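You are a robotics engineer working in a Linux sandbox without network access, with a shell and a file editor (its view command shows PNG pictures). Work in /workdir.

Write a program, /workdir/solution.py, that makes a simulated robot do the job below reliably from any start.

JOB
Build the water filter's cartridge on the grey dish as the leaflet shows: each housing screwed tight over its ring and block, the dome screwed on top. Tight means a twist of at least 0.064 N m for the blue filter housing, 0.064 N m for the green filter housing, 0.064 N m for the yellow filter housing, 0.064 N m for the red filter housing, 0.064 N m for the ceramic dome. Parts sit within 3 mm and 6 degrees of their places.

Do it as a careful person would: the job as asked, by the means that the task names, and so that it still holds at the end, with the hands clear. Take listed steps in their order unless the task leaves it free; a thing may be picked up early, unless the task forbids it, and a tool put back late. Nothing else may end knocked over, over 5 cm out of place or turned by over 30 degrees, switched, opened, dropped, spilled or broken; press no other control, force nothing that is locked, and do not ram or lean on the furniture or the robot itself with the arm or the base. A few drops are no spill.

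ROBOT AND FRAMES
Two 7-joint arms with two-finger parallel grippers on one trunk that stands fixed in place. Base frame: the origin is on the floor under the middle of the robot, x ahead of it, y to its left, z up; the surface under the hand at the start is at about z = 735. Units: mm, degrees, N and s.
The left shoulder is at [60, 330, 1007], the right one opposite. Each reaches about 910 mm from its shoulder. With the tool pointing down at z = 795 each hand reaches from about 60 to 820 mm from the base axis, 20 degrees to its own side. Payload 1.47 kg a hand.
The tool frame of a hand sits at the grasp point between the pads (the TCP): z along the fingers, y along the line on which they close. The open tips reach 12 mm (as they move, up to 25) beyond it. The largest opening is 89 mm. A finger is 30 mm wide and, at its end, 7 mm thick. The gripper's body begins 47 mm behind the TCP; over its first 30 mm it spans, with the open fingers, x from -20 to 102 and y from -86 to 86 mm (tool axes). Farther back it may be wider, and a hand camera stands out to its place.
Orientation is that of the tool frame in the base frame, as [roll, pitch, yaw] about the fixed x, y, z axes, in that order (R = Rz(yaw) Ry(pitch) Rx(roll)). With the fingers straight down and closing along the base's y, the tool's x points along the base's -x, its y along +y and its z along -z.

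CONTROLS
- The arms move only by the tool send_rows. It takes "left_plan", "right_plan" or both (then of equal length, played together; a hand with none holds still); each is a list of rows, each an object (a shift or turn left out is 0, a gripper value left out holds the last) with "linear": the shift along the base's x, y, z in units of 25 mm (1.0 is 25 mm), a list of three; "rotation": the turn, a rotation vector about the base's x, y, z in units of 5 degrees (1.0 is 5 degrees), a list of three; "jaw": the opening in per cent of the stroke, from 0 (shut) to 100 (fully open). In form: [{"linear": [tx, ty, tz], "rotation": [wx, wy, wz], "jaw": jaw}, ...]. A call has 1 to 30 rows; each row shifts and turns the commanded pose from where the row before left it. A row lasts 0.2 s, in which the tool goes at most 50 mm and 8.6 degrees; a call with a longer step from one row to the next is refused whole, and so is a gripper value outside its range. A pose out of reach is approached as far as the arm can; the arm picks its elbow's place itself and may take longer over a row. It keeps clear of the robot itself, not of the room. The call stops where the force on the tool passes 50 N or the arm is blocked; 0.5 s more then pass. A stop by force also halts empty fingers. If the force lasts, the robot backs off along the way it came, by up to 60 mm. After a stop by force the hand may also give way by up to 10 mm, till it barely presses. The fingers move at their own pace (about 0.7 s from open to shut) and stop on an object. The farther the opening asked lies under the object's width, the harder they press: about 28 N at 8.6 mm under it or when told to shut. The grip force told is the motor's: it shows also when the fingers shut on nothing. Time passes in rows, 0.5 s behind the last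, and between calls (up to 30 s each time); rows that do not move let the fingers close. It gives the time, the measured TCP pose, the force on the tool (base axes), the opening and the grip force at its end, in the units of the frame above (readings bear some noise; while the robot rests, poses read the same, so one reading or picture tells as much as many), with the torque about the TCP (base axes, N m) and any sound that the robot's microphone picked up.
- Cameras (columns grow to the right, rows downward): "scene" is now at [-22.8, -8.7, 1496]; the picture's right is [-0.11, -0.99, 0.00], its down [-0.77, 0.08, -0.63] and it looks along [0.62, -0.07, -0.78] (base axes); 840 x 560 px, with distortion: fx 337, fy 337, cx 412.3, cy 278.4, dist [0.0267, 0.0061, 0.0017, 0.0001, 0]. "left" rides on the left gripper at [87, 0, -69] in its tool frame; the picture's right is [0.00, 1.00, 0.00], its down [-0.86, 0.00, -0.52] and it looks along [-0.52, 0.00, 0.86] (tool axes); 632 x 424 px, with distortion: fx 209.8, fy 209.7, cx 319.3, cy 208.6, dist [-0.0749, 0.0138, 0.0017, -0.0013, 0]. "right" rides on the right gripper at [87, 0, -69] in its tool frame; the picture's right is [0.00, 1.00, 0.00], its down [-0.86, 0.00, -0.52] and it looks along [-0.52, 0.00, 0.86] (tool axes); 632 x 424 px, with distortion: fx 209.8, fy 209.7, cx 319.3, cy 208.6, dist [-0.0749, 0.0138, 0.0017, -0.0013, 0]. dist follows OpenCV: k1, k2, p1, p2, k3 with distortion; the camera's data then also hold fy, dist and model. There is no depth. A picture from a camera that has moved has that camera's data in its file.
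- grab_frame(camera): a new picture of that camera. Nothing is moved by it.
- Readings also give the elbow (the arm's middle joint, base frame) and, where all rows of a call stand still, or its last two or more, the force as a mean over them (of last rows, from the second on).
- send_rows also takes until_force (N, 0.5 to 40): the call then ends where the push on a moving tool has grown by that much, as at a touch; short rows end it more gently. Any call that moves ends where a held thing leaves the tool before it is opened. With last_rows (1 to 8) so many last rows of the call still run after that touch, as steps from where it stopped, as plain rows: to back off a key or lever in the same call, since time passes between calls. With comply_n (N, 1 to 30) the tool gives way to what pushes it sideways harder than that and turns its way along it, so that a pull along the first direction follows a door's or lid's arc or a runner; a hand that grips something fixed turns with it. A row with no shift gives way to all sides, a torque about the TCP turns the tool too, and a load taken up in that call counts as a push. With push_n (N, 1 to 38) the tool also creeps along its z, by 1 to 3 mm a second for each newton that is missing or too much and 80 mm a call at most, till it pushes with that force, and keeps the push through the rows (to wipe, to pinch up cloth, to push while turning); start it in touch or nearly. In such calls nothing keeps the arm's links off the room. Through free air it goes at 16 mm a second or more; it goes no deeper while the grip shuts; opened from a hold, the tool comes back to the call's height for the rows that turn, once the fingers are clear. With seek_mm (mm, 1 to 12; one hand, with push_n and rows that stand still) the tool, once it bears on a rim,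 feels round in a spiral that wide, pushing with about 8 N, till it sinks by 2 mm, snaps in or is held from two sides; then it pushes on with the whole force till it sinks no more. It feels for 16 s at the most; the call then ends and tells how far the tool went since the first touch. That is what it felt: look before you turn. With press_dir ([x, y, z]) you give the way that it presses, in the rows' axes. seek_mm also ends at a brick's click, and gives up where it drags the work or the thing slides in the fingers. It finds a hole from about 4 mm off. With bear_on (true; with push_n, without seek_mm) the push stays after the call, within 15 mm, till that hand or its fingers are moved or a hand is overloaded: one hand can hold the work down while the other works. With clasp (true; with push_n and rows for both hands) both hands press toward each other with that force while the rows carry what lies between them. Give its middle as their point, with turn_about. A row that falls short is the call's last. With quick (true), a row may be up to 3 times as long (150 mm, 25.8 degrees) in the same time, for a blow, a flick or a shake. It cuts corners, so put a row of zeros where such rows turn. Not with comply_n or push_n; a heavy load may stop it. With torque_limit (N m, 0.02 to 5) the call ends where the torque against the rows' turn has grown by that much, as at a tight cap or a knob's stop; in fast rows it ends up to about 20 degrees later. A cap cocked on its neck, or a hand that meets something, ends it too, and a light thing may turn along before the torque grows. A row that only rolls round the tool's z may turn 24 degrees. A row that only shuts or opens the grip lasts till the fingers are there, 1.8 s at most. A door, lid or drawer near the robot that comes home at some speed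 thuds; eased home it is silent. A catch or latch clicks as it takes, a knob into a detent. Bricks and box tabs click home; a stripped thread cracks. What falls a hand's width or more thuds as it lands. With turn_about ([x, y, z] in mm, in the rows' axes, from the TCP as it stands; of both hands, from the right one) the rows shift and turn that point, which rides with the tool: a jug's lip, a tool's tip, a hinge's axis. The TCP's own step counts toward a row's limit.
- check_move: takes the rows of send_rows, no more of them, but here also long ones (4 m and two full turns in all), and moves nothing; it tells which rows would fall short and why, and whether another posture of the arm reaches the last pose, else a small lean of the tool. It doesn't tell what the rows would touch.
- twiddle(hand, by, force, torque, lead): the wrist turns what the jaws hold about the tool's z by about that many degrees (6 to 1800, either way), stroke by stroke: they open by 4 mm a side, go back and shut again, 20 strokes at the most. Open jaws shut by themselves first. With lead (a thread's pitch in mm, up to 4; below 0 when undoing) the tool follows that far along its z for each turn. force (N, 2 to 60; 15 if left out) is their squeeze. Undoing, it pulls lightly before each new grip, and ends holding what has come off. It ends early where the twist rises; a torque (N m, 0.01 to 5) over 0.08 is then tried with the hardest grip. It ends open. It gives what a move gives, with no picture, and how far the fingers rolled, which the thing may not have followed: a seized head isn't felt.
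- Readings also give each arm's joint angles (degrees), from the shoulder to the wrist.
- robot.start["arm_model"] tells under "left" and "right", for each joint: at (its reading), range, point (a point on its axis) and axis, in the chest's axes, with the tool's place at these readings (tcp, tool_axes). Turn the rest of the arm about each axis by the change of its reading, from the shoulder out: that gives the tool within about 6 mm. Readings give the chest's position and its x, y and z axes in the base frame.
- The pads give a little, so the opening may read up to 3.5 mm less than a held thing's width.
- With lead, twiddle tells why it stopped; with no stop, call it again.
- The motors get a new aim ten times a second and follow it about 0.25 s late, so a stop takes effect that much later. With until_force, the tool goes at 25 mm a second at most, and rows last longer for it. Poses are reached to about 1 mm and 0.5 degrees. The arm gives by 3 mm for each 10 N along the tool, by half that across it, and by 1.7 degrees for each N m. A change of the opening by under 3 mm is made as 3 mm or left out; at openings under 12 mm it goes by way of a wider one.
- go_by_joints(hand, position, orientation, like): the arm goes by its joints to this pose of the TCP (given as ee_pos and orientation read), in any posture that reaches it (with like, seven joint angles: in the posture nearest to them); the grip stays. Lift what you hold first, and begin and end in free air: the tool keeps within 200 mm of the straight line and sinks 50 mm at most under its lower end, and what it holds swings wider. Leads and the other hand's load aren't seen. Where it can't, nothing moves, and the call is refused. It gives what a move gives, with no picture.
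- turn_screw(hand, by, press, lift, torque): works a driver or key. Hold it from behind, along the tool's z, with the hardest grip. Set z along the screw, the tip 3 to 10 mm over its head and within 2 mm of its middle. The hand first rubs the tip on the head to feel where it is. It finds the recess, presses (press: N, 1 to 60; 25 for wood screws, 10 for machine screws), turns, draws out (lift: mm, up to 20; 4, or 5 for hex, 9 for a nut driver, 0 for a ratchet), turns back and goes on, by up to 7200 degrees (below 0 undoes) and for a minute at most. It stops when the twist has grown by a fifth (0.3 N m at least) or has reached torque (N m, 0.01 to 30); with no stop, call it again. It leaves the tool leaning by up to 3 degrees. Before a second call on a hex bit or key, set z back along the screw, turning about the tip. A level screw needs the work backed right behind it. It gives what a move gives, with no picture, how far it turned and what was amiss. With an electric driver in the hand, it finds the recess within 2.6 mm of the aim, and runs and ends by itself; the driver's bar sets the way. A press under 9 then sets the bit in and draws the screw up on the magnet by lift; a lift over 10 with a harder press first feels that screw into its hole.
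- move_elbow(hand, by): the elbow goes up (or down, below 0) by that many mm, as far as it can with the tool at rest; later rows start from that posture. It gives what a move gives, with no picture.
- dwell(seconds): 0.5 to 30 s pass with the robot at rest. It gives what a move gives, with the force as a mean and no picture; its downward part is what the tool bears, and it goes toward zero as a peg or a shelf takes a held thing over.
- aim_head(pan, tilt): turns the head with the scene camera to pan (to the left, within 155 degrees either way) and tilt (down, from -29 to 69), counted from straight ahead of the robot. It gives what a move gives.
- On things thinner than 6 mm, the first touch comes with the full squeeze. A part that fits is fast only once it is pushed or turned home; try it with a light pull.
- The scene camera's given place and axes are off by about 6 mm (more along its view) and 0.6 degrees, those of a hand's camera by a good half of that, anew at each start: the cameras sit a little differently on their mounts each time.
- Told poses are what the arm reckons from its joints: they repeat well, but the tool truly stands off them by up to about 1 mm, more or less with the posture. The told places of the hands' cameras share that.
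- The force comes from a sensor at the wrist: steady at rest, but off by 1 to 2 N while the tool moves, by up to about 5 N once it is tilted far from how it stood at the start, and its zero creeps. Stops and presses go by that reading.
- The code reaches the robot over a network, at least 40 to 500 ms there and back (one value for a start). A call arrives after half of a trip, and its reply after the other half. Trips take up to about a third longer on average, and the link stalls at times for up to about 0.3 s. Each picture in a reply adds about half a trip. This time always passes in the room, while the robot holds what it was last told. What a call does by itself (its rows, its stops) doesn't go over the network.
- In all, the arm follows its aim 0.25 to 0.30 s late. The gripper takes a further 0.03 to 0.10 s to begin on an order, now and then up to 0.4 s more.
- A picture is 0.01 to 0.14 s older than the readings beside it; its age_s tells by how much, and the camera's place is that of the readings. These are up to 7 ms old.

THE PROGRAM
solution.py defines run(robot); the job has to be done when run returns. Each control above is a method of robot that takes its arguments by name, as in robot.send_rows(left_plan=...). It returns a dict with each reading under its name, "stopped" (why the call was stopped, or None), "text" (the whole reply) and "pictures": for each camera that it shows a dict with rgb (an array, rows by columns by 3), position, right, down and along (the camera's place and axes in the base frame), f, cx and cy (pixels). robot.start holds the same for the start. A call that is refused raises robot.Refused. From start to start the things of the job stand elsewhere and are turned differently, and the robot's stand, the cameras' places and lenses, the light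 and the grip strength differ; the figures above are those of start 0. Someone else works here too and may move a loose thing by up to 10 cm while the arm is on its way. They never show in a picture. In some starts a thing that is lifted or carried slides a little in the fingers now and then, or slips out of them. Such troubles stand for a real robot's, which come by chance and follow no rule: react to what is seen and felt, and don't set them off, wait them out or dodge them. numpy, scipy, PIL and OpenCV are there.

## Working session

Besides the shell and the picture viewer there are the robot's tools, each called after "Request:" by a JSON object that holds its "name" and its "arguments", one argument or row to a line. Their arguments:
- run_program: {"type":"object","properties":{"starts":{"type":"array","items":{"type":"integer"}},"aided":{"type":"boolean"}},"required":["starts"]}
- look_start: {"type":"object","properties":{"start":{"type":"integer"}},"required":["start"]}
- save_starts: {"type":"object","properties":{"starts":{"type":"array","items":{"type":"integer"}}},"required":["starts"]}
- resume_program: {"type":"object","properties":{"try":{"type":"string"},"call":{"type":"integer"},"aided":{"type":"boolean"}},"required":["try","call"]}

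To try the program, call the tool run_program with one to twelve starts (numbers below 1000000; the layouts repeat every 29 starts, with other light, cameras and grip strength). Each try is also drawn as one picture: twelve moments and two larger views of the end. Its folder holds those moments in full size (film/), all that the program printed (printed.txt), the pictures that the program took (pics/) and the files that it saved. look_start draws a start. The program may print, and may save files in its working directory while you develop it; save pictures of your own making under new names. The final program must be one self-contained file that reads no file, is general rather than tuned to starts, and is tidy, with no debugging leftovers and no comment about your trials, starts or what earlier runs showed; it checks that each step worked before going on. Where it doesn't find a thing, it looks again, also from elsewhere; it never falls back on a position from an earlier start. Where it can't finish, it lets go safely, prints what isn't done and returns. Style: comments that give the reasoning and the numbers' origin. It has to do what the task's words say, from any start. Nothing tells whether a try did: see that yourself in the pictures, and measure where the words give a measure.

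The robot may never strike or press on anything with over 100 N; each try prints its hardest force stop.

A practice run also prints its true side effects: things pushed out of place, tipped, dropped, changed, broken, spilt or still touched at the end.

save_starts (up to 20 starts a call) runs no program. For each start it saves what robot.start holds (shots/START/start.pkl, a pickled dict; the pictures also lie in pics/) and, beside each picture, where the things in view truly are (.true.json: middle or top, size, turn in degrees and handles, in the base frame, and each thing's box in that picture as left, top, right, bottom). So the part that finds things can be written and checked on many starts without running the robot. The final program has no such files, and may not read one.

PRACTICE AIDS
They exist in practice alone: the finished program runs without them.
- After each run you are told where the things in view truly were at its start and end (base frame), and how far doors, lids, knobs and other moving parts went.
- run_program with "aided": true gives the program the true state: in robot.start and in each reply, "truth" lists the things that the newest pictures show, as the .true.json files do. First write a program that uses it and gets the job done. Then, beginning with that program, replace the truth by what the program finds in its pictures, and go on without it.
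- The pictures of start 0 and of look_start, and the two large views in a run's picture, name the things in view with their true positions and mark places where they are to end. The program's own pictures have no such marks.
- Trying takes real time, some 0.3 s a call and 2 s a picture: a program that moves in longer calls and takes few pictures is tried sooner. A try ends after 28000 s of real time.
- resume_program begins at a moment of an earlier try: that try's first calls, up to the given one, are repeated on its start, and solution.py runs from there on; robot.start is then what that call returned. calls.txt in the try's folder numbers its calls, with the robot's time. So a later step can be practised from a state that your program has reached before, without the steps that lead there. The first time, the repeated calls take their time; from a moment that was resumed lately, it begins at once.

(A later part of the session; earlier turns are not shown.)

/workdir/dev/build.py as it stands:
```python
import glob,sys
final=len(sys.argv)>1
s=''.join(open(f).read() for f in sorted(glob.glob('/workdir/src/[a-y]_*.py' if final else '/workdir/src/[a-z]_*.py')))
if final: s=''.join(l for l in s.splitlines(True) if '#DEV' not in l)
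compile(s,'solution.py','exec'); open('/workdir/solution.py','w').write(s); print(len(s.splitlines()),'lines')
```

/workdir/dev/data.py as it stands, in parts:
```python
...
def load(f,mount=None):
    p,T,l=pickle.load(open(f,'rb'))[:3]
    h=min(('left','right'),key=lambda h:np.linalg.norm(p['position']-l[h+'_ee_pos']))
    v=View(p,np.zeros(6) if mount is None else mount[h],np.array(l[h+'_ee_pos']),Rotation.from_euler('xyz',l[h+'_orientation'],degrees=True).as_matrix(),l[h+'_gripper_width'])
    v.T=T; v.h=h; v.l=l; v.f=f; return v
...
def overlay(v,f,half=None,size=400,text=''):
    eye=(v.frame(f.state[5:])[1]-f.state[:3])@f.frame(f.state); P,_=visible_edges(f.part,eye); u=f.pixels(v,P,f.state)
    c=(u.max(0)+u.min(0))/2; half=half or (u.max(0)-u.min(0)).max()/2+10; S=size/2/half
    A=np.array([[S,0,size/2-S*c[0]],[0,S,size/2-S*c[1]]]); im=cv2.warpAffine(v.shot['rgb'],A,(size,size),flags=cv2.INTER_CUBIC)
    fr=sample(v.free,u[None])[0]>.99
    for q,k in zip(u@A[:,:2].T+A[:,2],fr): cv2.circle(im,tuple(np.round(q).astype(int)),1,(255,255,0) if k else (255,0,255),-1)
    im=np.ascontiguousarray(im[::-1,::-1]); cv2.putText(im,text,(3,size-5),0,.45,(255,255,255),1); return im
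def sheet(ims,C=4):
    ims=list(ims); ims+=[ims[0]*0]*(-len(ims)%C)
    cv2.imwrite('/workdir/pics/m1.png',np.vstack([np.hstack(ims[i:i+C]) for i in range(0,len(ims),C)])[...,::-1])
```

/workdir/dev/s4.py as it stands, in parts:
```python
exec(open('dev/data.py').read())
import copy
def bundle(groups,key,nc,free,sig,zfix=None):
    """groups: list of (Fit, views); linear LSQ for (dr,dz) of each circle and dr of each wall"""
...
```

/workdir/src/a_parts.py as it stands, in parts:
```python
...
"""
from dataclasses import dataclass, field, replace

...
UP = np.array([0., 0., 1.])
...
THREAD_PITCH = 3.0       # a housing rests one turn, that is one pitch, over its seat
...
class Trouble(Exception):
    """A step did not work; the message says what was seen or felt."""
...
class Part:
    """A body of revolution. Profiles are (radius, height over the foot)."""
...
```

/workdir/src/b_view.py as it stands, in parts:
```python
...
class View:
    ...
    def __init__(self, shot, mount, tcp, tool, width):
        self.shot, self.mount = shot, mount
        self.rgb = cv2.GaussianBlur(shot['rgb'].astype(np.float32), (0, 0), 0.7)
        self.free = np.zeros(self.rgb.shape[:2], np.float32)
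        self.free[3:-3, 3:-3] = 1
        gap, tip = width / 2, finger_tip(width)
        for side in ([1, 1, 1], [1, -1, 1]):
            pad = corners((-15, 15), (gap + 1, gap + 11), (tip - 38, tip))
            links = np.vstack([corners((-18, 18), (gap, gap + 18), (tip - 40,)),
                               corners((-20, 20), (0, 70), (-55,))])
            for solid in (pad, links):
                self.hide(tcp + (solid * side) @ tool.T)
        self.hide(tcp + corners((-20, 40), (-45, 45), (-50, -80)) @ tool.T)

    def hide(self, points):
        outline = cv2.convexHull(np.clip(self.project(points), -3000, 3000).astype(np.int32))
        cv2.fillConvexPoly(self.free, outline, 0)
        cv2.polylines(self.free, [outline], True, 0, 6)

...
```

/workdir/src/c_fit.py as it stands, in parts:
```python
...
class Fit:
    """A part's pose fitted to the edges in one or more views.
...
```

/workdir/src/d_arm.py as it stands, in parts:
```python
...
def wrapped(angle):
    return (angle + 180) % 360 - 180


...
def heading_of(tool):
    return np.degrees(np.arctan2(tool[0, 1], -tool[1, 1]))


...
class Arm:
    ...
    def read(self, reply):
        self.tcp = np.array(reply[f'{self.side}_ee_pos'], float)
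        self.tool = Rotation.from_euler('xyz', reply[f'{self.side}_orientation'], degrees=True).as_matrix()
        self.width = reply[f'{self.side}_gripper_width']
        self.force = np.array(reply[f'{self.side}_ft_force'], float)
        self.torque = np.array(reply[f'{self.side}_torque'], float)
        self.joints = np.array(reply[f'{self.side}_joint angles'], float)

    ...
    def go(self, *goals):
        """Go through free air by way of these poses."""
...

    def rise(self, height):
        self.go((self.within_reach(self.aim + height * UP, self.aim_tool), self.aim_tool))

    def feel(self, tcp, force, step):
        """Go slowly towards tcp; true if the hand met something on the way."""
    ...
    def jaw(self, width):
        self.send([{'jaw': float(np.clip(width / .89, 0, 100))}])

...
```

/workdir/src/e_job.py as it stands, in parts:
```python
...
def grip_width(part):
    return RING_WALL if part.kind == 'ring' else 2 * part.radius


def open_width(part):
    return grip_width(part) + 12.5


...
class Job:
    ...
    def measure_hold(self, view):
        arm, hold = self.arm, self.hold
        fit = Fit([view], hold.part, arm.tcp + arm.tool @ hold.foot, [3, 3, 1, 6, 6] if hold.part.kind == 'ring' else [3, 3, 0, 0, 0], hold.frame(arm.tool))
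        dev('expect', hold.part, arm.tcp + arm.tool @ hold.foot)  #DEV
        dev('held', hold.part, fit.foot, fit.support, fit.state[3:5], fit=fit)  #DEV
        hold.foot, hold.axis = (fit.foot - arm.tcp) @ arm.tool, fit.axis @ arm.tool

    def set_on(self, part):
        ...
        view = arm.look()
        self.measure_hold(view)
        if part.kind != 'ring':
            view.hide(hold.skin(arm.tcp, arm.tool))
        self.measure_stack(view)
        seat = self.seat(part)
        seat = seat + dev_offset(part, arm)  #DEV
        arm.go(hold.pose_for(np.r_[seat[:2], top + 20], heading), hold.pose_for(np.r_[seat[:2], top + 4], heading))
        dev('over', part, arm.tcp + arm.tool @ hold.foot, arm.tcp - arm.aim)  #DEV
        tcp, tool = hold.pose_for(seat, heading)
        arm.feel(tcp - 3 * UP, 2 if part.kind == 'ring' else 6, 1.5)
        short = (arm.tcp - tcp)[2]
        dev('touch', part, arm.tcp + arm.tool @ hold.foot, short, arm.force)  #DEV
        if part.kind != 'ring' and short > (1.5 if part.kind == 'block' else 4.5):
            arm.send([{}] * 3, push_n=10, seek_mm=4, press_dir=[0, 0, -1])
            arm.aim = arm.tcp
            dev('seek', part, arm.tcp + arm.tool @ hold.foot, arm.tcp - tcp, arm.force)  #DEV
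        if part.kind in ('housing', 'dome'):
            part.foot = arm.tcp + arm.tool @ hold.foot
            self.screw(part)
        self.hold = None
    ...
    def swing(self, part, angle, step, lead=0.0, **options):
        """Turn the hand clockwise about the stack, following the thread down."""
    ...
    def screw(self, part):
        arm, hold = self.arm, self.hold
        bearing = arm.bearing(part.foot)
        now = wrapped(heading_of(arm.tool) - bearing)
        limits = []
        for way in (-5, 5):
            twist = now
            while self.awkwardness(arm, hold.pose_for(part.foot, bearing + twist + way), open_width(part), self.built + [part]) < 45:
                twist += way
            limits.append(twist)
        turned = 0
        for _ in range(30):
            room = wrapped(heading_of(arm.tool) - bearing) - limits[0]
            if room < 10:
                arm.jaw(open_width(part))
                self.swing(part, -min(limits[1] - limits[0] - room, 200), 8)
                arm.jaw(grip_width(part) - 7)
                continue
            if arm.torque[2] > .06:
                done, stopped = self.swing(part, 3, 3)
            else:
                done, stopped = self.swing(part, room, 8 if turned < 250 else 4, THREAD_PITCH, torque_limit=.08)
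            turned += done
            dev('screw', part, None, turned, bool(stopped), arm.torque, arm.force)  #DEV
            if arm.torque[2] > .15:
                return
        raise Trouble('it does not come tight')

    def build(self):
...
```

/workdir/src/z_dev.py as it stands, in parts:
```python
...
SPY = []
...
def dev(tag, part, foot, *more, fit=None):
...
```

```bash
cd /workdir && cut -c1-150 runs/016_start0/log.txt | head -52; wc -l src/*
```

```text
34 50s cal filter dish true [521, 17, 735] tilt 0 err [-0.7 0.3 0.0] 0.83 [2.2 1.4 2.8 0.0 -0.3 0.2]
49 76s cal filter dish true [521, 17, 735] tilt 0 err [-0.22 0.29 0.00] 0.78 [1.5 4.7 -0.9 -0.2 0.2 -0.2]
49 76s leaflet  true [896, 5, 735] tilt 0 err [-78.6 -55.1 0.0]
49 76s seen carbon block true [696, -426, 735] tilt 0 err [-0.8 -0.6 0.0] 0.86
49 76s seen blue ring true [729, -255, 749] tilt 0 err [-0.8 -0.6 0.0] 0.83
49 76s seen green ring true [729, -80, 749] tilt 0 err [-1.4 0.2 0.0] 0.79
49 76s seen red ring true [729, -165, 749] tilt 0 err [-0.8 -0.6 0.0] 0.77
49 76s seen blue housing true [681, 52, 735] tilt 0 err [-1.4 0.2 0.0] 0.76
49 76s seen coral block true [818, -388, 735] tilt 0 err [0.6 -0.8 0.0] 0.76
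49 76s seen yellow ring true [729, -340, 749] tilt 0 err [-0.2 -1.4 0.0] 0.75
49 76s seen filter dish true [521, 17, 735] tilt 0 err [0.6 -0.8 0.0] 0.72
49 76s seen yellow housing true [661, 296, 735] tilt 0 err [-0.4 2.2 0.0] 0.67
49 76s seen green housing true [689, 158, 735] tilt 0 err [0.6 -0.8 0.0] 0.66
49 76s seen red housing true [509, 223, 735] tilt 0 err [1.9 2.6 0.0] 0.63
49 76s seen resin block true [463, -297, 735] tilt 0 err [0.8 0.6 0.0] 0.59
49 76s seen ceramic dome true [604, -197, 735] tilt 0 err [0.2 1.4 0.0] 0.53
49 76s seen mineral block true [516, -167, 735] tilt 0 err [1.0 2.0 0.0] 0.40
49 76s grip blue ring true [729, -255, 749] tilt 0 47.83 right [0, 33, 1]
55 119s close blue ring true [729, -255, 749] tilt 0 err [0.47 0.38 0.00] 0.75 0.82
62 127s expect blue ring true [522, 18, 787] tilt 3 err [-1.2 0.8 0.2]
62 127s held blue ring true [522, 18, 787] tilt 3 err [0.0 1.0 0.5] 0.76 [3.6 -1.0]
62 127s stack filter dish true [521, 17, 735] tilt 0 err [0.3 0.9 0.0] 0.77
63 128s over blue ring true [523, 17, 766] tilt 1 err [-0.3 0.8 0.0] [1.3 -0.3 -1.0]
64 130s touch blue ring true [522, 17, 764] tilt 1 err [0.6 0.7 -0.5] 12.35 [0.30 0.00 0.00]
68 132s done blue ring true [521, 17, 751] tilt 0 err [-2.2 0.1 -5.1] 0.62 [-2.7 -0.7 -5.1] [-1.1 -8.5]
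68 132s grip mineral block true [516, -167, 735] tilt 0 11.17 right [20, 0, 0]
73 140s close mineral block true [516, -167, 735] tilt 0 err [0.2 0.8 0.0] 0.43 0.61
80 147s expect mineral block true [489, -8, 788] tilt 0 err [0.6 0.3 -0.4]
80 147s held mineral block true [489, -8, 788] tilt 0 err [-0.6 2.0 -0.4] 0.41 [0.00 0.00]
80 147s stack filter dish true [521, 17, 735] tilt 0 err [-0.4 0.8 0.0] 0.74
81 148s over mineral block true [521, 18, 767] tilt 0 err [-0.2 1.8 0.2] [0.8 0.4 0.2]
82 150s touch mineral block true [521, 18, 761] tilt 0 err [-0.8 2.3 0.5] 10.50 [-0.5 -1.1 0.2]
83 158s seek mineral block true [519, 15, 751] tilt 0 err [-0.6 2.1 -0.3] [-2.1 -3.5 -0.3] [0.4 -0.8 0.7]
87 160s done mineral block true [519, 15, 751] tilt 0 err [2.7 0.0 -0.4] 0.47 [0.01 0.52 -0.43] [-1.8 -3.4]
87 160s grip blue housing true [681, 52, 735] tilt 0 14.93 left [-20, 0, 0]
92 171s close blue housing true [681, 52, 735] tilt 0 err [-0.23 0.55 0.00] 0.65 0.57
99 182s expect blue housing true [532, -22, 801] tilt 0 err [-0.36 0.08 -0.20]
99 182s held blue housing true [532, -22, 801] tilt 0 err [-0.6 -0.6 -0.2] 0.52 [0.00 0.00]
99 182s stack filter dish true [519, 15, 735] tilt 0 err [-0.44 0.06 0.00] 0.60
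100 184s over blue housing true [520, 16, 780] tilt 0 err [-1.1 -0.8 0.2] [0.39 0.19 0.20]
101 187s touch blue housing true [519, 15, 759] tilt 0 err [0.04 -0.60 0.20] 3.20 [-1.4 -0.1 0.6]
103 196s screw blue housing true [519, 15, 757] tilt 0 289.75 False [0.10 -0.09 0.00] [2.7 -2.0 0.4]
107 208s screw blue housing true [519, 16, 757] tilt 0 345.58 True [0.07 0.01 -0.09] [-0.20 0.60 -0.40]
108 209s screw blue housing true [519, 16, 756] tilt 0 347.88 True [0.02 -0.02 -0.07] [-0.40 0.40 -0.40]
109 210s screw blue housing true [519, 16, 756] tilt 0 350.68 True [0.03 -0.03 -0.08] [-0.10 0.00 -0.60]
110 211s screw blue housing true [519, 16, 756] tilt 0 352.99 True [0.04 0.00 -0.08] [-0.10 0.10 -0.50]
111 212s screw blue housing true [519, 16, 756] tilt 0 353.99 True [0.02 0.00 -0.08] [-0.10 0.10 -0.50]
112 212s screw blue housing true [519, 16, 756] tilt 0 355.39 True [0.03 -0.02 -0.09] [-0.10 0.10 -0.60]
113 213s screw blue housing true [519, 16, 756] tilt 0 356.59 True [0.05 -0.01 -0.07] [-0.10 0.00 -0.50]
114 214s screw blue housing true [519, 16, 756] tilt 0 357.62 True [0.05 0.01 -0.12] [-0.10 0.30 -0.40]
115 215s screw blue housing true [519, 16, 756] tilt 0 358.51 True [0.04 -0.04 0.04] [-0.40 0.10 -0.40]
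116 216s screw blue housing true [519, 16, 756] tilt 0 359.74 True [0.05 -0.03 -0.07] [-0.20 0.60 -0.40]
  138 src/a_parts.py
  186 src/b_view.py
  112 src/c_fit.py
  162 src/d_arm.py
  398 src/e_job.py
   47 src/z_dev.py
 1043 total
```

```bash
cd /workdir && tail -19 runs/016_start0/log.txt | awk '{printf "%s %s; ", $12, $16}'; echo; sed -n '82,85p;108,110p' runs/016_start0/trace.txt | cut -c1-620; cat > dev/fits.py <<'E'
exec(open('/workdir/dev/data.py').read())
def run_dir(a): return sorted(glob.glob('/workdir/runs/*'+('' if a=='.' else a)))[-1]
def fits(d):
    out=[]
    with open(d+'/fits.pkl','rb') as fh:
        while True:
            try: n,tag,pd,state,frame,sup=pickle.load(fh)
            except EOFError: return out
            f=Fit.__new__(Fit); f.part=Part.__new__(Part); f.part.__dict__=pd; f.state=state; f.start_frame=frame; f.support=sup; f.n=n; f.tag=tag; f.d=d; out.append(f)
def fview(f): return load(f'{f.d}/p{f.n:04d}.pkl',{'left':f.state[5:],'right':f.state[5:]})
if __name__=='__main__' and 'fits.py' in sys.argv[0]:
    import re
    F=[f for f in fits(run_dir(sys.argv[1])) if re.search(sys.argv[2],f'{f.n} {f.tag} {f.part.name}')]
    sheet([overlay(fview(f),f,size=int(sys.argv[3]) if len(sys.argv)>3 else 300,text=f'{f.n} {f.tag} {f.support:.2f}') for f in F],min(5,len(F)))
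E
python3 dev/fits.py . 'held|stack|done'
```

```text
359.74 -0.07]; 361.64 -0.07]; 363.16 -0.07]; 364.38 -0.06]; 365.19 -0.08]; 366.69 -0.08]; 367.99 -0.02]; 368.80 -0.09]; 370.01 -0.10]; 372.02 -0.07]; 373.24 -0.08]; 374.55 -0.09]; 375.89 -0.07]; 377.30 -0.08]; 378.82 -0.08]; 380.32 -0.08]; 381.64 -0.06]; 382.65 -0.11]; 383.97 -0.07]; 
82 send 13 r 150.4 [522.1, 18.1, 799.0] [179.9, 0.3, 36.6] F [-0.5, -1.1, 0.2] T 0.01 w 44.6 17.9 j3 7.9 stopped in row 7 (right hand): the force on the tool changed by as much as was asked; the commanded pose now lies on the row's line, as far along as t | mineral stone  [521.0, 18.0, 774.0] tilt 0 inhand [-0.8 -0.6 25.0]
83 send 3 r 157.8 [519.3, 14.9, 788.2] [179.8, -1.2, 37.8] F [0.4, -0.8, 0.7] T 0.02 w 44.6 18.4 j3 8.0 stopped in row 3 (right hand): it sank and bears again, or is held from two sides; the commanded pose is now the measured one | filter dish [519.0, 15.0, 749.0] tilt 0 inhand [-1.0 -0.4 39.2] | blue sealing r [519.0, 15.0, 753.0] tilt 0 inhand [-0.9 -0.4 35.2] | mineral stone  [519.0, 15.0, 764.0] tilt 0 inhand [-0.7 -0.3 24.2]
    time_s: 157.8 left_ee_pos: [329.7, 519.9, 1000.1] left_orientation: [179.8, -0.1, 34.9] left_ft_force: [-0.4, -0.1, -0.4] left_mean force: [-0.26, -0.07, -0.45] left_torque: [0.01, -0.05, 0.0] left_gripper_width: 88.9 left_grip_force: 0.2 left_joint angles: [-33.9, -28.8, -1.1, 138.5, -0.4, 70.2, 0.1] left_elbow: [-20.1, 278.0, 1289.0] right_ee_pos: [519.3, 14.9, 788.2] right_orientation: [179.8,  {'left_mean force': [-0.26, -0.07, -0.45], 'right_mean force': [-0.11, -1.12, 6.11], "right joints allow a turn about the tool's z of": [210.0, -210.0], 'the right tool went since the first touch': [-2.7, -3.2, -0.1
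84 send 1 r 158.8 [519.2, 14.9, 788.1] [179.8, -1.2, 37.8] F [-0.1, -0.5, 0.1] T 0.01 w 56.9 0.0 j3 8.0 
107 send 30 l 207.7 [519.0, 16.0, 779.2] [-180.0, 0.0, -39.9] F [-0.2, 0.6, -0.4] T -0.09 w 59.8 16.3 j3 30.7 stopped in row 15 (left hand): the torque grew by the amount asked; the commanded pose is now the measured one
108 send 30 l 208.7 [519.0, 16.0, 779.2] [-180.0, 0.0, -42.2] F [-0.4, 0.4, -0.4] T -0.07 w 59.8 16.5 j3 31.0 stopped in row 3 (left hand): the torque grew by the amount asked; the commanded pose is now the measured one
109 send 30 l 209.6 [519.0, 16.0, 779.2] [180.0, 0.0, -45.0] F [-0.1, 0.0, -0.6] T -0.08 w 59.8 16.5 j3 31.4 stopped in row 3 (left hand): the torque grew by the amount asked; the commanded pose is now the measured one
```

View /workdir/pics/m1.png

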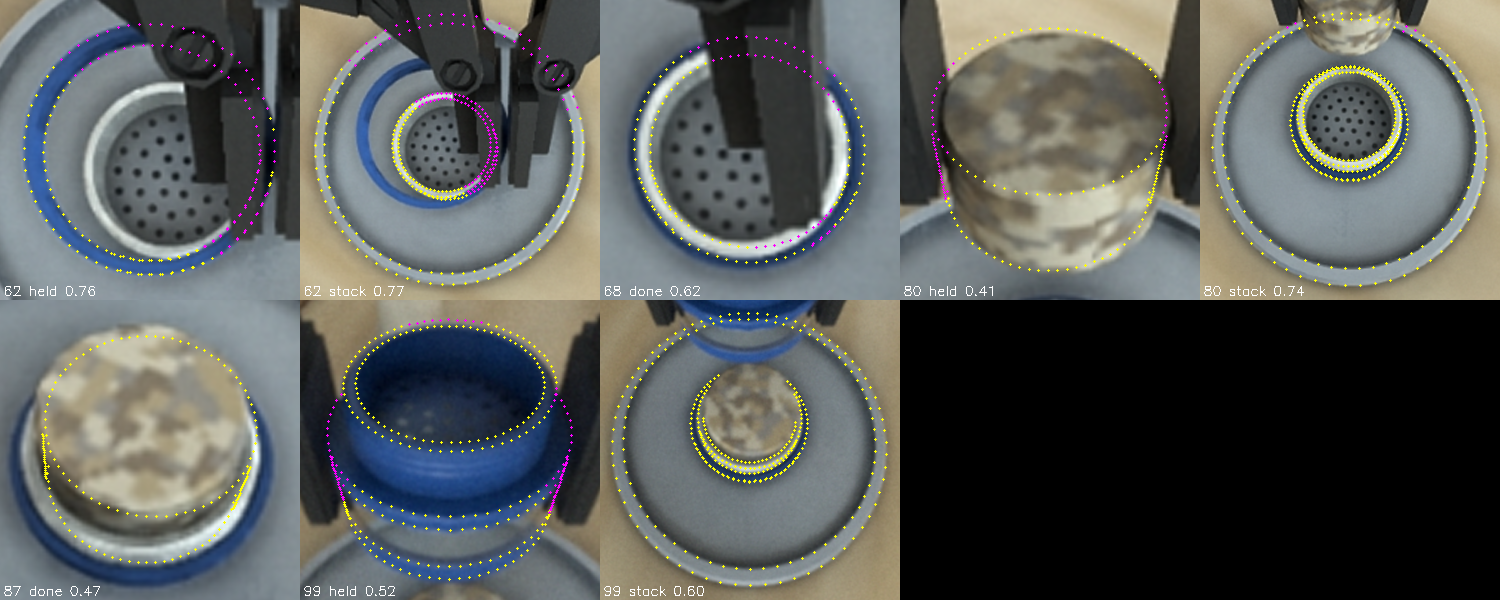

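```bash
cd /workdir && python3 - <<'E'
f='src/b_view.py'; s=open(f).read()
s=s.replace("""        self.free = np.zeros(self.rgb.shape[:2], np.float32)
        self.free[3:-3, 3:-3] = 1
""","""        self.free = np.pad(np.ones_like(self.rgb[3:-3, 3:-3, 0]), 3)
""")
s=s.replace("""    def hide(self, points):""",'''    def unmasked(self):
        """The same view with the fingers left in: they do not hide what they hold between them."""
        view = copy.copy(self)
        view.free = np.ones_like(self.free)
        return view

    def hide(self, points):''')
open(f,'w').write(s)
f='src/a_parts.py'; s=open(f).read()
s=s.replace("from dataclasses","import copy\nfrom dataclasses"); open(f,'w').write(s)
f='src/d_arm.py'; s=open(f).read()
s=s.replace("""    def rise(self""",'''    def trim(self, tcp):
        """Take out the mm or so by which the arm misses sideways; returns the offset that it needs."""
        for _ in range(3):
            miss = (tcp - self.tcp) * [1, 1, 0]
            if np.linalg.norm(miss) < .35:
                break
            self.go((self.aim + miss, self.aim_tool))
        return (self.aim - tcp) * [1, 1, 0]

    def rise(self''')
open(f,'w').write(s)
f='src/e_job.py'; s=open(f).read()
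s=s.replace("fit = Fit([view], hold.part, arm.tcp","fit = Fit([view if hold.part.kind == 'ring' else view.unmasked()], hold.part, arm.tcp")
s=s.replace("""        dev('over', part, arm.tcp + arm.tool @ hold.foot, arm.tcp - arm.aim)  #DEV
""","""        a0, m0 = arm.aim, arm.tcp - arm.aim  #DEV
        offset = arm.trim(arm.aim)
        dev('over', part, arm.tcp + arm.tool @ hold.foot, m0, arm.tcp - a0, offset)  #DEV
""").replace("arm.feel(tcp - 3 * UP,","arm.feel(tcp + offset - 3 * UP,").replace("short, arm.force)","arm.tcp - tcp)")
s=s.replace("if arm.torque[2] > .06:","if -arm.torque[2] > .05:").replace("torque_limit=.08","torque_limit=.045").replace("if arm.torque[2] > .15:","if -arm.torque[2] > .15:")
open(f,'w').write(s)
E
python3 dev/build.py
```

```text
1060 lines
```

Request:
{"name": "run_program", "arguments": {
  "starts": [0,4],
  "aided": true
}}

```text
start 0: the program crashed; ended at 256 s after 150 calls; force stops 0; side effects: fc housing0 is still touched; picture: runs/017_start0/film.png
truly, at the start (base frame, mm): filter dish middle [521.0, 17.0, 749.0], turned -179.0 degrees; blue sealing ring middle [729.0, -255.0, 751.0], turned -90.0 degrees; mineral stone block middle [516.0, -167.0, 747.0], turned -7.0 degrees; green sealing ring middle [729.0, -80.0, 751.0], turned -90.0 degrees; coral sand block middle [818.0, -388.0, 747.0], turned -86.0 degrees; yellow sealing ring middle [729.0, -340.0, 751.0], turned -90.0 degrees; carbon block middle [696.0, -426.0, 747.0], turned -15.0 degrees; red sealing ring middle [729.0, -165.0, 751.0], turned -90.0 degrees; resin block middle [463.0, -297.0, 747.0], turned -24.0 degrees; blue filter housing middle [681.0, 52.0, 754.0], turned 41.0 degrees; green filter housing middle [689.0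, 158.0, 754.0], turned 2.0 degrees; yellow filter housing middle [661.0, 296.0, 754.0], turned -82.0 degrees; red filter housing middle [509.0, 223.0, 754.0], turned -100.0 degrees; ceramic dome middle [604.0, -197.0, 756.0], turned -65.0 degrees
truly, at the end (base frame, mm): filter dish middle [536.0, -57.0, 749.0], turned 72.0 degrees; blue sealing ring middle [535.0, -56.0, 753.0], turned -170.0 degrees; mineral stone block middle [536.0, -56.0, 763.0], turned -136.0 degrees; green sealing ring middle [729.0, -80.0, 751.0], turned -90.0 degrees; coral sand block middle [818.0, -388.0, 747.0], turned -86.0 degrees; yellow sealing ring middle [729.0, -340.0, 751.0], turned -90.0 degrees; carbon block middle [696.0, -426.0, 747.0], turned -15.0 degrees; red sealing ring middle [729.0, -165.0, 751.0], turned -90.0 degrees; resin block middle [463.0, -297.0, 747.0], turned -24.0 degrees; blue filter housing middle [536.0, -57.0, 775.0], turned 52.0 degrees; green filter housing middle [689.0, 158.0, 754.0], turned 2.0 degrees; yellow filter housing middle [661.0, 296.0, 754.0], turned -82.0 degrees; red filter housing middle [509.0, 223.0, 754.0], turned -100.0 degrees; ceramic dome middle [604.0, -197.0, 756.0], turned -65.0 degrees; wooden drainer middle [729.0, -210.0, 742.0], turned -90.0 degrees; leaflet middle [896.0, 5.0, 868.0], turned -90.0 degrees
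Traceback (most recent call last):
  File "solution.py", line 1013, in run
    Job(robot).build()
    ~~~~~~~~~~~~~~~~^^
  File "solution.py", line 1004, in build
    self.set_on(part)
    ~~~~~~~~~~~^^^^^^
  File "solution.py", line 953, in set_on
    self.screw(part)
    ~~~~~~~~~~^^^^^^
  File "solution.py", line 997, in screw
    raise Trouble('it does not come tight')
<run_path>.Trouble: it does not come tight

start 4: the program crashed; ended at 277 s after 141 calls; force stops 0; side effects: fc housing0 is still touched; picture: runs/017_start4/film.png
truly, at the start (base frame, mm): filter dish middle [544.0, -34.0, 749.0], turned -102.0 degrees; blue sealing ring middle [718.0, -302.0, 751.0], turned -89.0 degrees; mineral stone block middle [544.0, -255.0, 747.0], turned 64.0 degrees; green sealing ring middle [714.0, -127.0, 751.0], turned -89.0 degrees; coral sand block middle [886.0, -314.0, 747.0], turned 94.0 degrees; yellow sealing ring middle [720.0, -386.0, 751.0], turned -89.0 degrees; carbon block middle [735.0, 80.0, 747.0], turned 163.0 degrees; red sealing ring middle [716.0, -212.0, 751.0], turned -89.0 degrees; resin block middle [436.0, -155.0, 747.0], turned -6.0 degrees; blue filter housing middle [678.0, 172.0, 754.0], turned -145.0 degrees; green filter housing middle [539.0, 162.0, 754.0], turned -100.0 degrees; yellow filter housing middle [509.0, 350.0, 754.0], turned -128.0 degrees; red filter housing middle [820.0, 253.0, 754.0], turned 116.0 degrees; ceramic dome middle [559.0, -377.0, 756.0], turned 144.0 degrees; wooden drainer middle [717.0, -257.0, 742.0], turned -89.0 degrees
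truly, at the end (base frame, mm): filter dish middle [547.0, -32.0, 749.0], turned 129.0 degrees; blue sealing ring middle [547.0, -32.0, 753.0], turned 170.0 degrees; mineral stone block middle [547.0, -32.0, 763.0], turned -42.0 degrees; green sealing ring middle [714.0, -126.0, 751.0], turned -89.0 degrees; coral sand block middle [886.0, -314.0, 747.0], turned 94.0 degrees; yellow sealing ring middle [720.0, -386.0, 751.0], turned -89.0 degrees; carbon block middle [735.0, 80.0, 747.0], turned 163.0 degrees; red sealing ring middle [716.0, -211.0, 751.0], turned -89.0 degrees; resin block middle [436.0, -155.0, 747.0], turned -6.0 degrees; blue filter housing middle [547.0, -32.0, 775.0], turned -157.0 degrees; green filter housing middle [539.0, 162.0, 754.0], turned -100.0 degrees; yellow filter housing middle [509.0, 350.0, 754.0], turned -128.0 degrees; ceramic dome middle [559.0, -377.0, 756.0], turned 144.0 degrees; wooden drainer middle [717.0, -256.0, 742.0], turned -89.0 degrees; leaflet middle [882.0, -14.0, 868.0], turned -91.0 degrees
Traceback (most recent call last):
  File "solution.py", line 1013, in run
    Job(robot).build()
    ~~~~~~~~~~~~~~~~^^
  File "solution.py", line 1004, in build
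    self.set_on(part)
    ~~~~~~~~~~~^^^^^^
  File "solution.py", line 953, in set_on
    self.screw(part)
    ~~~~~~~~~~^^^^^^
  File "solution.py", line 997, in screw
    raise Trouble('it does not come tight')
<run_path>.Trouble: it does not come tight
```

```bash
cd /workdir; grep -v -E 'seen|cal |done' runs/017_start0/log.txt | sed -E 's/true \[[0-9]+, -?[0-9]+, ([0-9]+)\]/z\1/; s/ [0-9]+s//' | cut -c1-110 | tail -n +14 | grep -v -E ' (grip|close) '
```

```text
93 over mineral block z767 tilt 0 err [0.52 0.06 0.00] [0.35 0.07 0.40] [0.15 0.07 0.00] [0.29 -0.13 0.00]
94 touch mineral block z751 tilt 0 err [1.3 0.1 0.1] [-0.15 0.37 0.10]
110 expect blue housing z799 tilt 1 err [0.3 0.4 0.8]
110 held blue housing z799 tilt 1 err [-0.0 -0.3 0.8] 0.47 [0.00 0.00]
110 stack filter dish z735 tilt 0 err [-0.9 -0.3 0.0] 0.66
114 over blue housing z779 tilt 1 err [-0.5 -0.8 -0.1] [0.4 0.8 -0.7] [-0.5 -0.7 -1.1] [-0.3 -0.8 0.0]
115 touch blue housing z759 tilt 0 err [0.00 -0.44 0.40] [-0.3 -0.1 3.4]
117 screw blue housing z757 tilt 0 290.01 False [0.06 -0.16 0.01] [2.7 -0.1 0.9]
121 screw blue housing z757 tilt 0 338.93 True [0.04 -0.05 -0.05] [0.1 0.8 -0.2]
122 screw blue housing z757 tilt 0 340.23 True [0.03 -0.03 -0.04] [0.30 0.40 -0.40]
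123 screw blue housing z757 tilt 0 341.03 True [0.04 -0.04 -0.04] [0.10 0.00 -0.50]
124 screw blue housing z757 tilt 0 341.43 True [0.03 -0.03 -0.05] [0.10 -0.10 -0.40]
125 screw blue housing z757 tilt 0 342.93 True [0.04 -0.02 -0.05] [0.20 -0.10 -0.30]
126 screw blue housing z757 tilt 0 344.23 True [0.04 -0.04 -0.05] [0.00 -0.10 -0.40]
127 screw blue housing z757 tilt 0 345.53 True [0.05 -0.04 -0.06] [0.10 -0.20 -0.40]
128 screw blue housing z756 tilt 0 348.23 False [0.06 -0.03 0.10] [-0.4 -0.7 -0.4]
129 screw blue housing z756 tilt 0 360.47 True [-0.01 0.00 -0.09] [0.00 0.60 -0.20]
130 screw blue housing z756 tilt 0 362.49 False [0.01 -0.04 0.40] [-0.1 -0.8 -0.5]
131 screw blue housing z756 tilt 0 382.89 True [-0.03 -0.08 -0.10] [0.8 -2.5 -0.4]
132 screw blue housing z756 tilt 0 385.79 False [0.04 -0.04 0.11] [0.6 -3.5 -0.5]
133 screw blue housing z756 tilt 0 387.66 True [0.02 0.00 -0.10] [-0.5 1.6 0.4]
134 screw blue housing z756 tilt 0 390.36 False [0.02 -0.06 0.11] [-0.8 2.4 0.2]
135 screw blue housing z756 tilt 0 391.98 True [0.03 -0.03 -0.09] [0.00 -0.40 -0.40]
136 screw blue housing z756 tilt 0 394.38 False [0.06 -0.02 0.17] [0.3 -3.1 -0.3]
137 screw blue housing z756 tilt 0 394.54 True [0.02 -0.01 -0.06] [-0.7 1.1 0.3]
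138 screw blue housing z756 tilt 0 396.72 False [0.04 0.01 0.37] [-0.6 1.0 -0.2]
139 screw blue housing z756 tilt 0 490.36 False [0.06 -0.01 0.18] [0.1 -1.0 -0.4]
143 screw blue housing z756 tilt 0 491.13 True [0.00 -0.04 -0.05] [-0.8 -0.4 0.2]
144 screw blue housing z756 tilt 0 491.36 True [0.01 -0.06 -0.08] [-0.40 0.20 -0.30]
145 screw blue housing z756 tilt 0 494.15 False [0.04 -0.03 0.10] [-0.20 -0.60 -0.30]
146 screw blue housing z756 tilt 0 495.55 True [0.01 -0.01 -0.07] [-0.40 0.00 -0.10]
147 screw blue housing z756 tilt 0 498.14 False [0.04 -0.04 0.11] [-0.20 -0.60 -0.30]
148 screw blue housing z756 tilt 0 498.55 True [0.02 -0.04 -0.07] [-0.30 0.00 -0.20]
149 screw blue housing z756 tilt 0 501.24 False [0.05 -0.02 0.20] [-0.1 -0.9 -0.3]
150 screw blue housing z756 tilt 0 501.89 True [0.07 -0.02 -0.09] [1.5 -1.2 -0.3]
```

```bash
cd /workdir && python3 - <<'E'
f='src/e_job.py'; s=open(f).read()
a=s.index("        turned = 0\n"); b=s.index("        raise Trouble('it does not come tight')")
s=s[:a]+"""        turned, small_steps = 0, 0
        for _ in range(80):
            room = wrapped(heading_of(arm.tool) - bearing) - limits[0]
            if room < 5:
                arm.jaw(open_width(part))
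                self.swing(part, -min(limits[1] - limits[0] - room, max(430 - turned, 60)), 8)
                arm.jaw(grip_width(part) - 7)
            elif small_steps:
                turned += self.swing(part, 2.5, 2.5)[0]
                if arm.torque[2] > .16:
                    dev('tight', part, None, turned, _, arm.torque, arm.force, SPY[0].T.get('filter dish', {}).get('yaw'))  #DEV
                    return
                small_steps = 3 if arm.torque[2] > .035 else small_steps - 1
            else:
                done, stopped = self.swing(part, room, 8 if turned < 250 else 4, THREAD_PITCH, torque_limit=.06)
                turned, small_steps = turned + done, 3 if stopped else 0
"""+s[b:]
s=s.replace("""    Job(robot).build()
""","""    try:  #DEV
        Job(robot).build()
    except Exception:  #DEV
        import traceback; traceback.print_exc(file=robot.log); print('EXC')  #DEV
""")
open(f,'w').write(s)
E
cat > dev/lg.sh <<'E'
#!/bin/bash
# usage: lg.sh RUN PATTERN
grep -E "$2" /workdir/runs/$1/log.txt | sed -E 's/true \[[0-9]+, -?[0-9]+, ([0-9]+)\]/z\1/; s/ [0-9]+s//; s/ tilt 0//; s/ err//' | cut -c1-130
E
chmod +x dev/lg.sh; python3 dev/build.py
```

```text
1063 lines
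```

Request:
{"name": "run_program", "arguments": {
  "starts": [0,4],
  "aided": true
}}

```text
start 0: the program ran to its end; ended at 143 s after 76 calls; force stops 0; side effects: none; picture: runs/018_start0/film.png
truly, at the start (base frame, mm): filter dish middle [521.0, 17.0, 749.0], turned -179.0 degrees; blue sealing ring middle [729.0, -255.0, 751.0], turned -90.0 degrees; mineral stone block middle [516.0, -167.0, 747.0], turned -7.0 degrees; green sealing ring middle [729.0, -80.0, 751.0], turned -90.0 degrees; coral sand block middle [818.0, -388.0, 747.0], turned -86.0 degrees; yellow sealing ring middle [729.0, -340.0, 751.0], turned -90.0 degrees; carbon block middle [696.0, -426.0, 747.0], turned -15.0 degrees; red sealing ring middle [729.0, -165.0, 751.0], turned -90.0 degrees; resin block middle [463.0, -297.0, 747.0], turned -24.0 degrees; blue filter housing middle [681.0, 52.0, 754.0], turned 41.0 degrees; green filter housing middle [689.0, 158.0, 754.0], turned 2.0 degrees; yellow filter housing middle [661.0, 296.0, 754.0], turned -82.0 degrees; red filter housing middle [509.0, 223.0, 754.0], turned -100.0 degrees; ceramic dome middle [604.0, -197.0, 756.0], turned -65.0 degrees
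truly, at the end (base frame, mm): filter dish middle [521.0, 17.0, 749.0], turned -179.0 degrees; blue sealing ring middle [521.0, 16.0, 753.0], turned -50.0 degrees; mineral stone block middle [421.0, -137.0, 747.0], turned -3.0 degrees; green sealing ring middle [729.0, -80.0, 751.0], turned -90.0 degrees; carbon block middle [696.0, -426.0, 747.0], turned -15.0 degrees; red sealing ring middle [729.0, -165.0, 751.0], turned -90.0 degrees; resin block middle [463.0, -297.0, 747.0], turned -24.0 degrees; blue filter housing middle [681.0, 52.0, 754.0], turned 41.0 degrees; green filter housing middle [689.0, 158.0, 754.0], turned 2.0 degrees; yellow filter housing middle [661.0, 296.0, 754.0], turned -82.0 degrees; red filter housing middle [509.0, 223.0, 754.0], turned -100.0 degrees; ceramic dome middle [604.0, -197.0, 756.0], turned -65.0 degrees; wooden drainer middle [729.0, -210.0, 742.0], turned -90.0 degrees; leaflet middle [896.0, 5.0, 868.0], turned -90.0 degrees
EXC

start 4: the program ran to its end; ended at 481 s after 244 calls; force stops 0; side effects: none; picture: runs/018_start4/film.png
truly, at the start (base frame, mm): filter dish middle [544.0, -34.0, 749.0], turned -102.0 degrees; blue sealing ring middle [718.0, -302.0, 751.0], turned -89.0 degrees; mineral stone block middle [544.0, -255.0, 747.0], turned 64.0 degrees; green sealing ring middle [714.0, -127.0, 751.0], turned -89.0 degrees; coral sand block middle [886.0, -314.0, 747.0], turned 94.0 degrees; yellow sealing ring middle [720.0, -386.0, 751.0], turned -89.0 degrees; carbon block middle [735.0, 80.0, 747.0], turned 163.0 degrees; red sealing ring middle [716.0, -212.0, 751.0], turned -89.0 degrees; resin block middle [436.0, -155.0, 747.0], turned -6.0 degrees; blue filter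 housing middle [678.0, 172.0, 754.0], turned -145.0 degrees; green filter housing middle [539.0, 162.0, 754.0], turned -100.0 degrees; yellow filter housing middle [509.0, 350.0, 754.0], turned -128.0 degrees; red filter housing middle [820.0, 253.0, 754.0], turned 116.0 degrees; ceramic dome middle [559.0, -377.0, 756.0], turned 144.0 degrees; wooden drainer middle [717.0, -257.0, 742.0], turned -89.0 degrees
truly, at the end (base frame, mm): filter dish middle [538.0, -38.0, 749.0], turned -107.0 degrees; blue sealing ring middle [538.0, -38.0, 753.0], turned -70.0 degrees; mineral stone block middle [538.0, -39.0, 763.0], turned 81.0 degrees; green sealing ring middle [538.0, -38.0, 785.0], turned -68.0 degrees; coral sand block middle [538.0, -39.0, 795.0], turned 90.0 degrees; yellow sealing ring middle [538.0, -38.0, 816.0], turned -64.0 degrees; carbon block middle [538.0, -37.0, 826.0], turned 150.0 degrees; red sealing ring middle [716.0, -211.0, 751.0], turned -89.0 degrees; resin block middle [436.0, -155.0, 747.0], turned -6.0 degrees; blue filter housing middle [538.0, -38.0, 775.0], turned -38.0 degrees; green filter housing middle [538.0, -38.0, 806.0], turned 15.0 degrees; yellow filter housing middle [509.0, 350.0, 754.0], turned -128.0 degrees; red filter housing middle [820.0, 253.0, 754.0], turned 116.0 degrees; ceramic dome middle [559.0, -377.0, 756.0], turned 144.0 degrees; wooden drainer middle [717.0, -256.0, 742.0], turned -89.0 degrees; leaflet middle [882.0, -14.0, 868.0], turned -91.0 degrees
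EXC
```

```bash
cd /workdir; dev/lg.sh 018_start0 'expect|held|stack|touch|seek|tight|Trouble|Error'; dev/lg.sh 018_start4 'touch|seek|tight|Trouble|Error'
```

```text
61 expect blue ring z787 tilt 2 [-1.3 1.0 0.8]
61 held blue ring z787 tilt 2 [-0.1 0.5 1.0] 0.76 [2.6 -0.7]
61 stack filter dish z735 [0.2 0.6 0.0] 0.77
65 touch blue ring z764 tilt 1 [0.41 0.44 -0.34] [0.1 0.4 12.6]
    raise Trouble(f'the fingers shut to {arm.width:.1f} mm')
<run_path>.Trouble: the fingers shut to 37.4 mm
65 touch blue ring z764 tilt 1 [0.32 -0.07 0.20] [-0.5 0.3 13.1]
85 touch mineral block z751 [0.8 0.5 0.2] [0.30 0.43 0.20]
106 touch blue housing z759 [0.1 1.1 0.4] [-0.3 0.6 3.4]
118 tight blue housing z756 360.46 8 [-0.01 0.04 0.17] [0.00 0.10 -0.10] -103.00
139 touch green ring z795 tilt 1 [0.7 -0.0 0.0] [-0.7 1.0 13.0]
160 touch coral block z782 [1.0 -0.7 0.4] [0.39 0.10 0.40]
187 touch green housing z791 [-0.7 1.0 -0.4] [-0.3 0.3 3.6]
200 tight green housing z788 362.51 9 [-0.01 0.06 0.44] [0.10 0.20 0.20] -103.00
219 touch yellow ring z826 tilt 1 [-0.08 0.30 0.34] [0.0 0.4 13.4]
240 touch carbon block z814 tilt 1 [-0.6 -0.7 0.6] [-0.2 -0.5 1.6]
241 seek carbon block z813 [1.4 -0.4 -0.3] [-4.8 -4.9 -0.3] [0.5 -1.5 6.8]
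    raise Trouble(f'the {self.side} arm did not reach its pose')
<run_path>.Trouble: the left arm did not reach its pose
```

```bash
cd /workdir && tail -6 runs/018_start0/trace.txt | cut -c1-330;  tail -12 runs/018_start4/trace.txt | grep -v time_s | cut -c1-130; grep -B8 Trouble runs/018_start4/log.txt | grep -E 'line'
```

```text
71 send 7 r 138.6 [518.8, -167.7, 828.0] [-179.9, 0.1, 19.9] F [0.3, 0.0, 0.2] T 0.0 w 57.6 0.1 j3 23.9 
72 send 1 r 139.3 [518.9, -167.4, 828.1] [180.0, 0.1, 19.9] F [0.0, -0.2, 0.2] T 0.0 w 57.6 0.0 j3 23.8 
73 grab 0 r 139.3 [518.9, -167.4, 828.1] [180.0, 0.1, 19.9] F [0.0, -0.2, 0.2] T 0.0 w 57.6 0.0 j3 23.8 
74 send 1 r 140.5 [517.6, -166.2, 806.3] [180.0, 0.0, 19.9] F [-0.2, -0.2, 0.4] T 0.0 w 57.6 0.1 j3 23.0  | mineral stone  [473.0, -154.0, 748.0] tilt 0 inhand [-37.8 -26.7 58.3]
75 send 7 r 142.5 [516.6, -166.9, 772.8] [180.0, 0.1, 20.0] F [-0.3, -0.2, 0.0] T 0.01 w 57.6 0.0 j3 21.1  | mineral stone  [421.0, -137.0, 747.0] tilt 0 inhand [-79.6 -60.8 25.9]
76 send 1 r 143.4 [516.5, -167.0, 772.8] [180.0, 0.1, 20.0] F [-0.1, -0.3, 0.1] T 0.01 w 37.4 0.0 j3 21.1 
234 send 7 l 448.7 [513.1, -8.1, 891.8] [179.5, -23.9, -36.4] F [0.4, -0.1, 0.0] T -0.03 w 35.3 20.1 j3 -26.4  | carbon block [513
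235 go_b 0 l 451.1 [513.6, -8.0, 892.1] [179.9, -24.0, -36.8] F [0.5, -0.1, -0.1] T -0.02 w 35.3 20.2 j3 38.0 
236 send 1 l 452.1 [513.6, -7.8, 891.9] [179.9, -24.0, -36.8] F [0.5, 0.0, -0.2] T -0.03 w 35.3 20.0 j3 37.9 
237 grab 0 l 452.1 [513.6, -7.8, 891.9] [179.9, -24.0, -36.8] F [0.5, 0.0, -0.2] T -0.03 w 35.3 20.0 j3 37.9 
238 send 2 l 453.8 [543.7, -31.7, 871.1] [179.9, -24.1, -36.8] F [0.3, 0.0, -0.1] T -0.02 w 35.3 20.1 j3 31.9  | carbon block [544
239 send 1 l 454.9 [543.3, -31.6, 871.2] [179.9, -24.0, -36.8] F [0.4, 0.0, 0.0] T -0.02 w 35.3 20.1 j3 32.0 
240 send 13 l 458.4 [543.1, -32.2, 857.0] [179.4, -24.3, -36.6] F [0.4, -2.4, 2.1] T -0.01 w 35.3 20.3 j3 30.2 stopped in row 13 (
241 send 3 l 475.8 [538.5, -36.6, 855.1] [179.4, -24.4, -36.6] F [0.5, -1.5, 6.8] T -0.04 w 34.7 20.1 j3 28.9  | filter dish [538.
242 send 1 l 477.9 [538.4, -36.4, 855.0] [179.4, -24.4, -36.6] F [0.3, 0.3, 0.3] T -0.04 w 48.0 0.0 j3 28.9 
243 send 2 l 479.1 [536.6, -35.4, 905.1] [179.8, -24.1, -36.7] F [0.1, 0.1, 0.2] T -0.02 w 47.7 0.0 j3 34.5 
244 send 3 l 480.6 [536.8, -35.6, 905.3] [179.8, -24.1, -36.7] F [0.2, 0.1, 0.3] T -0.03 w 48.0 0.1 j3 34.5 
  File "solution.py", line 956, in set_on
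  File "solution.py", line 584, in rise
  File "solution.py", line 572, in go
```

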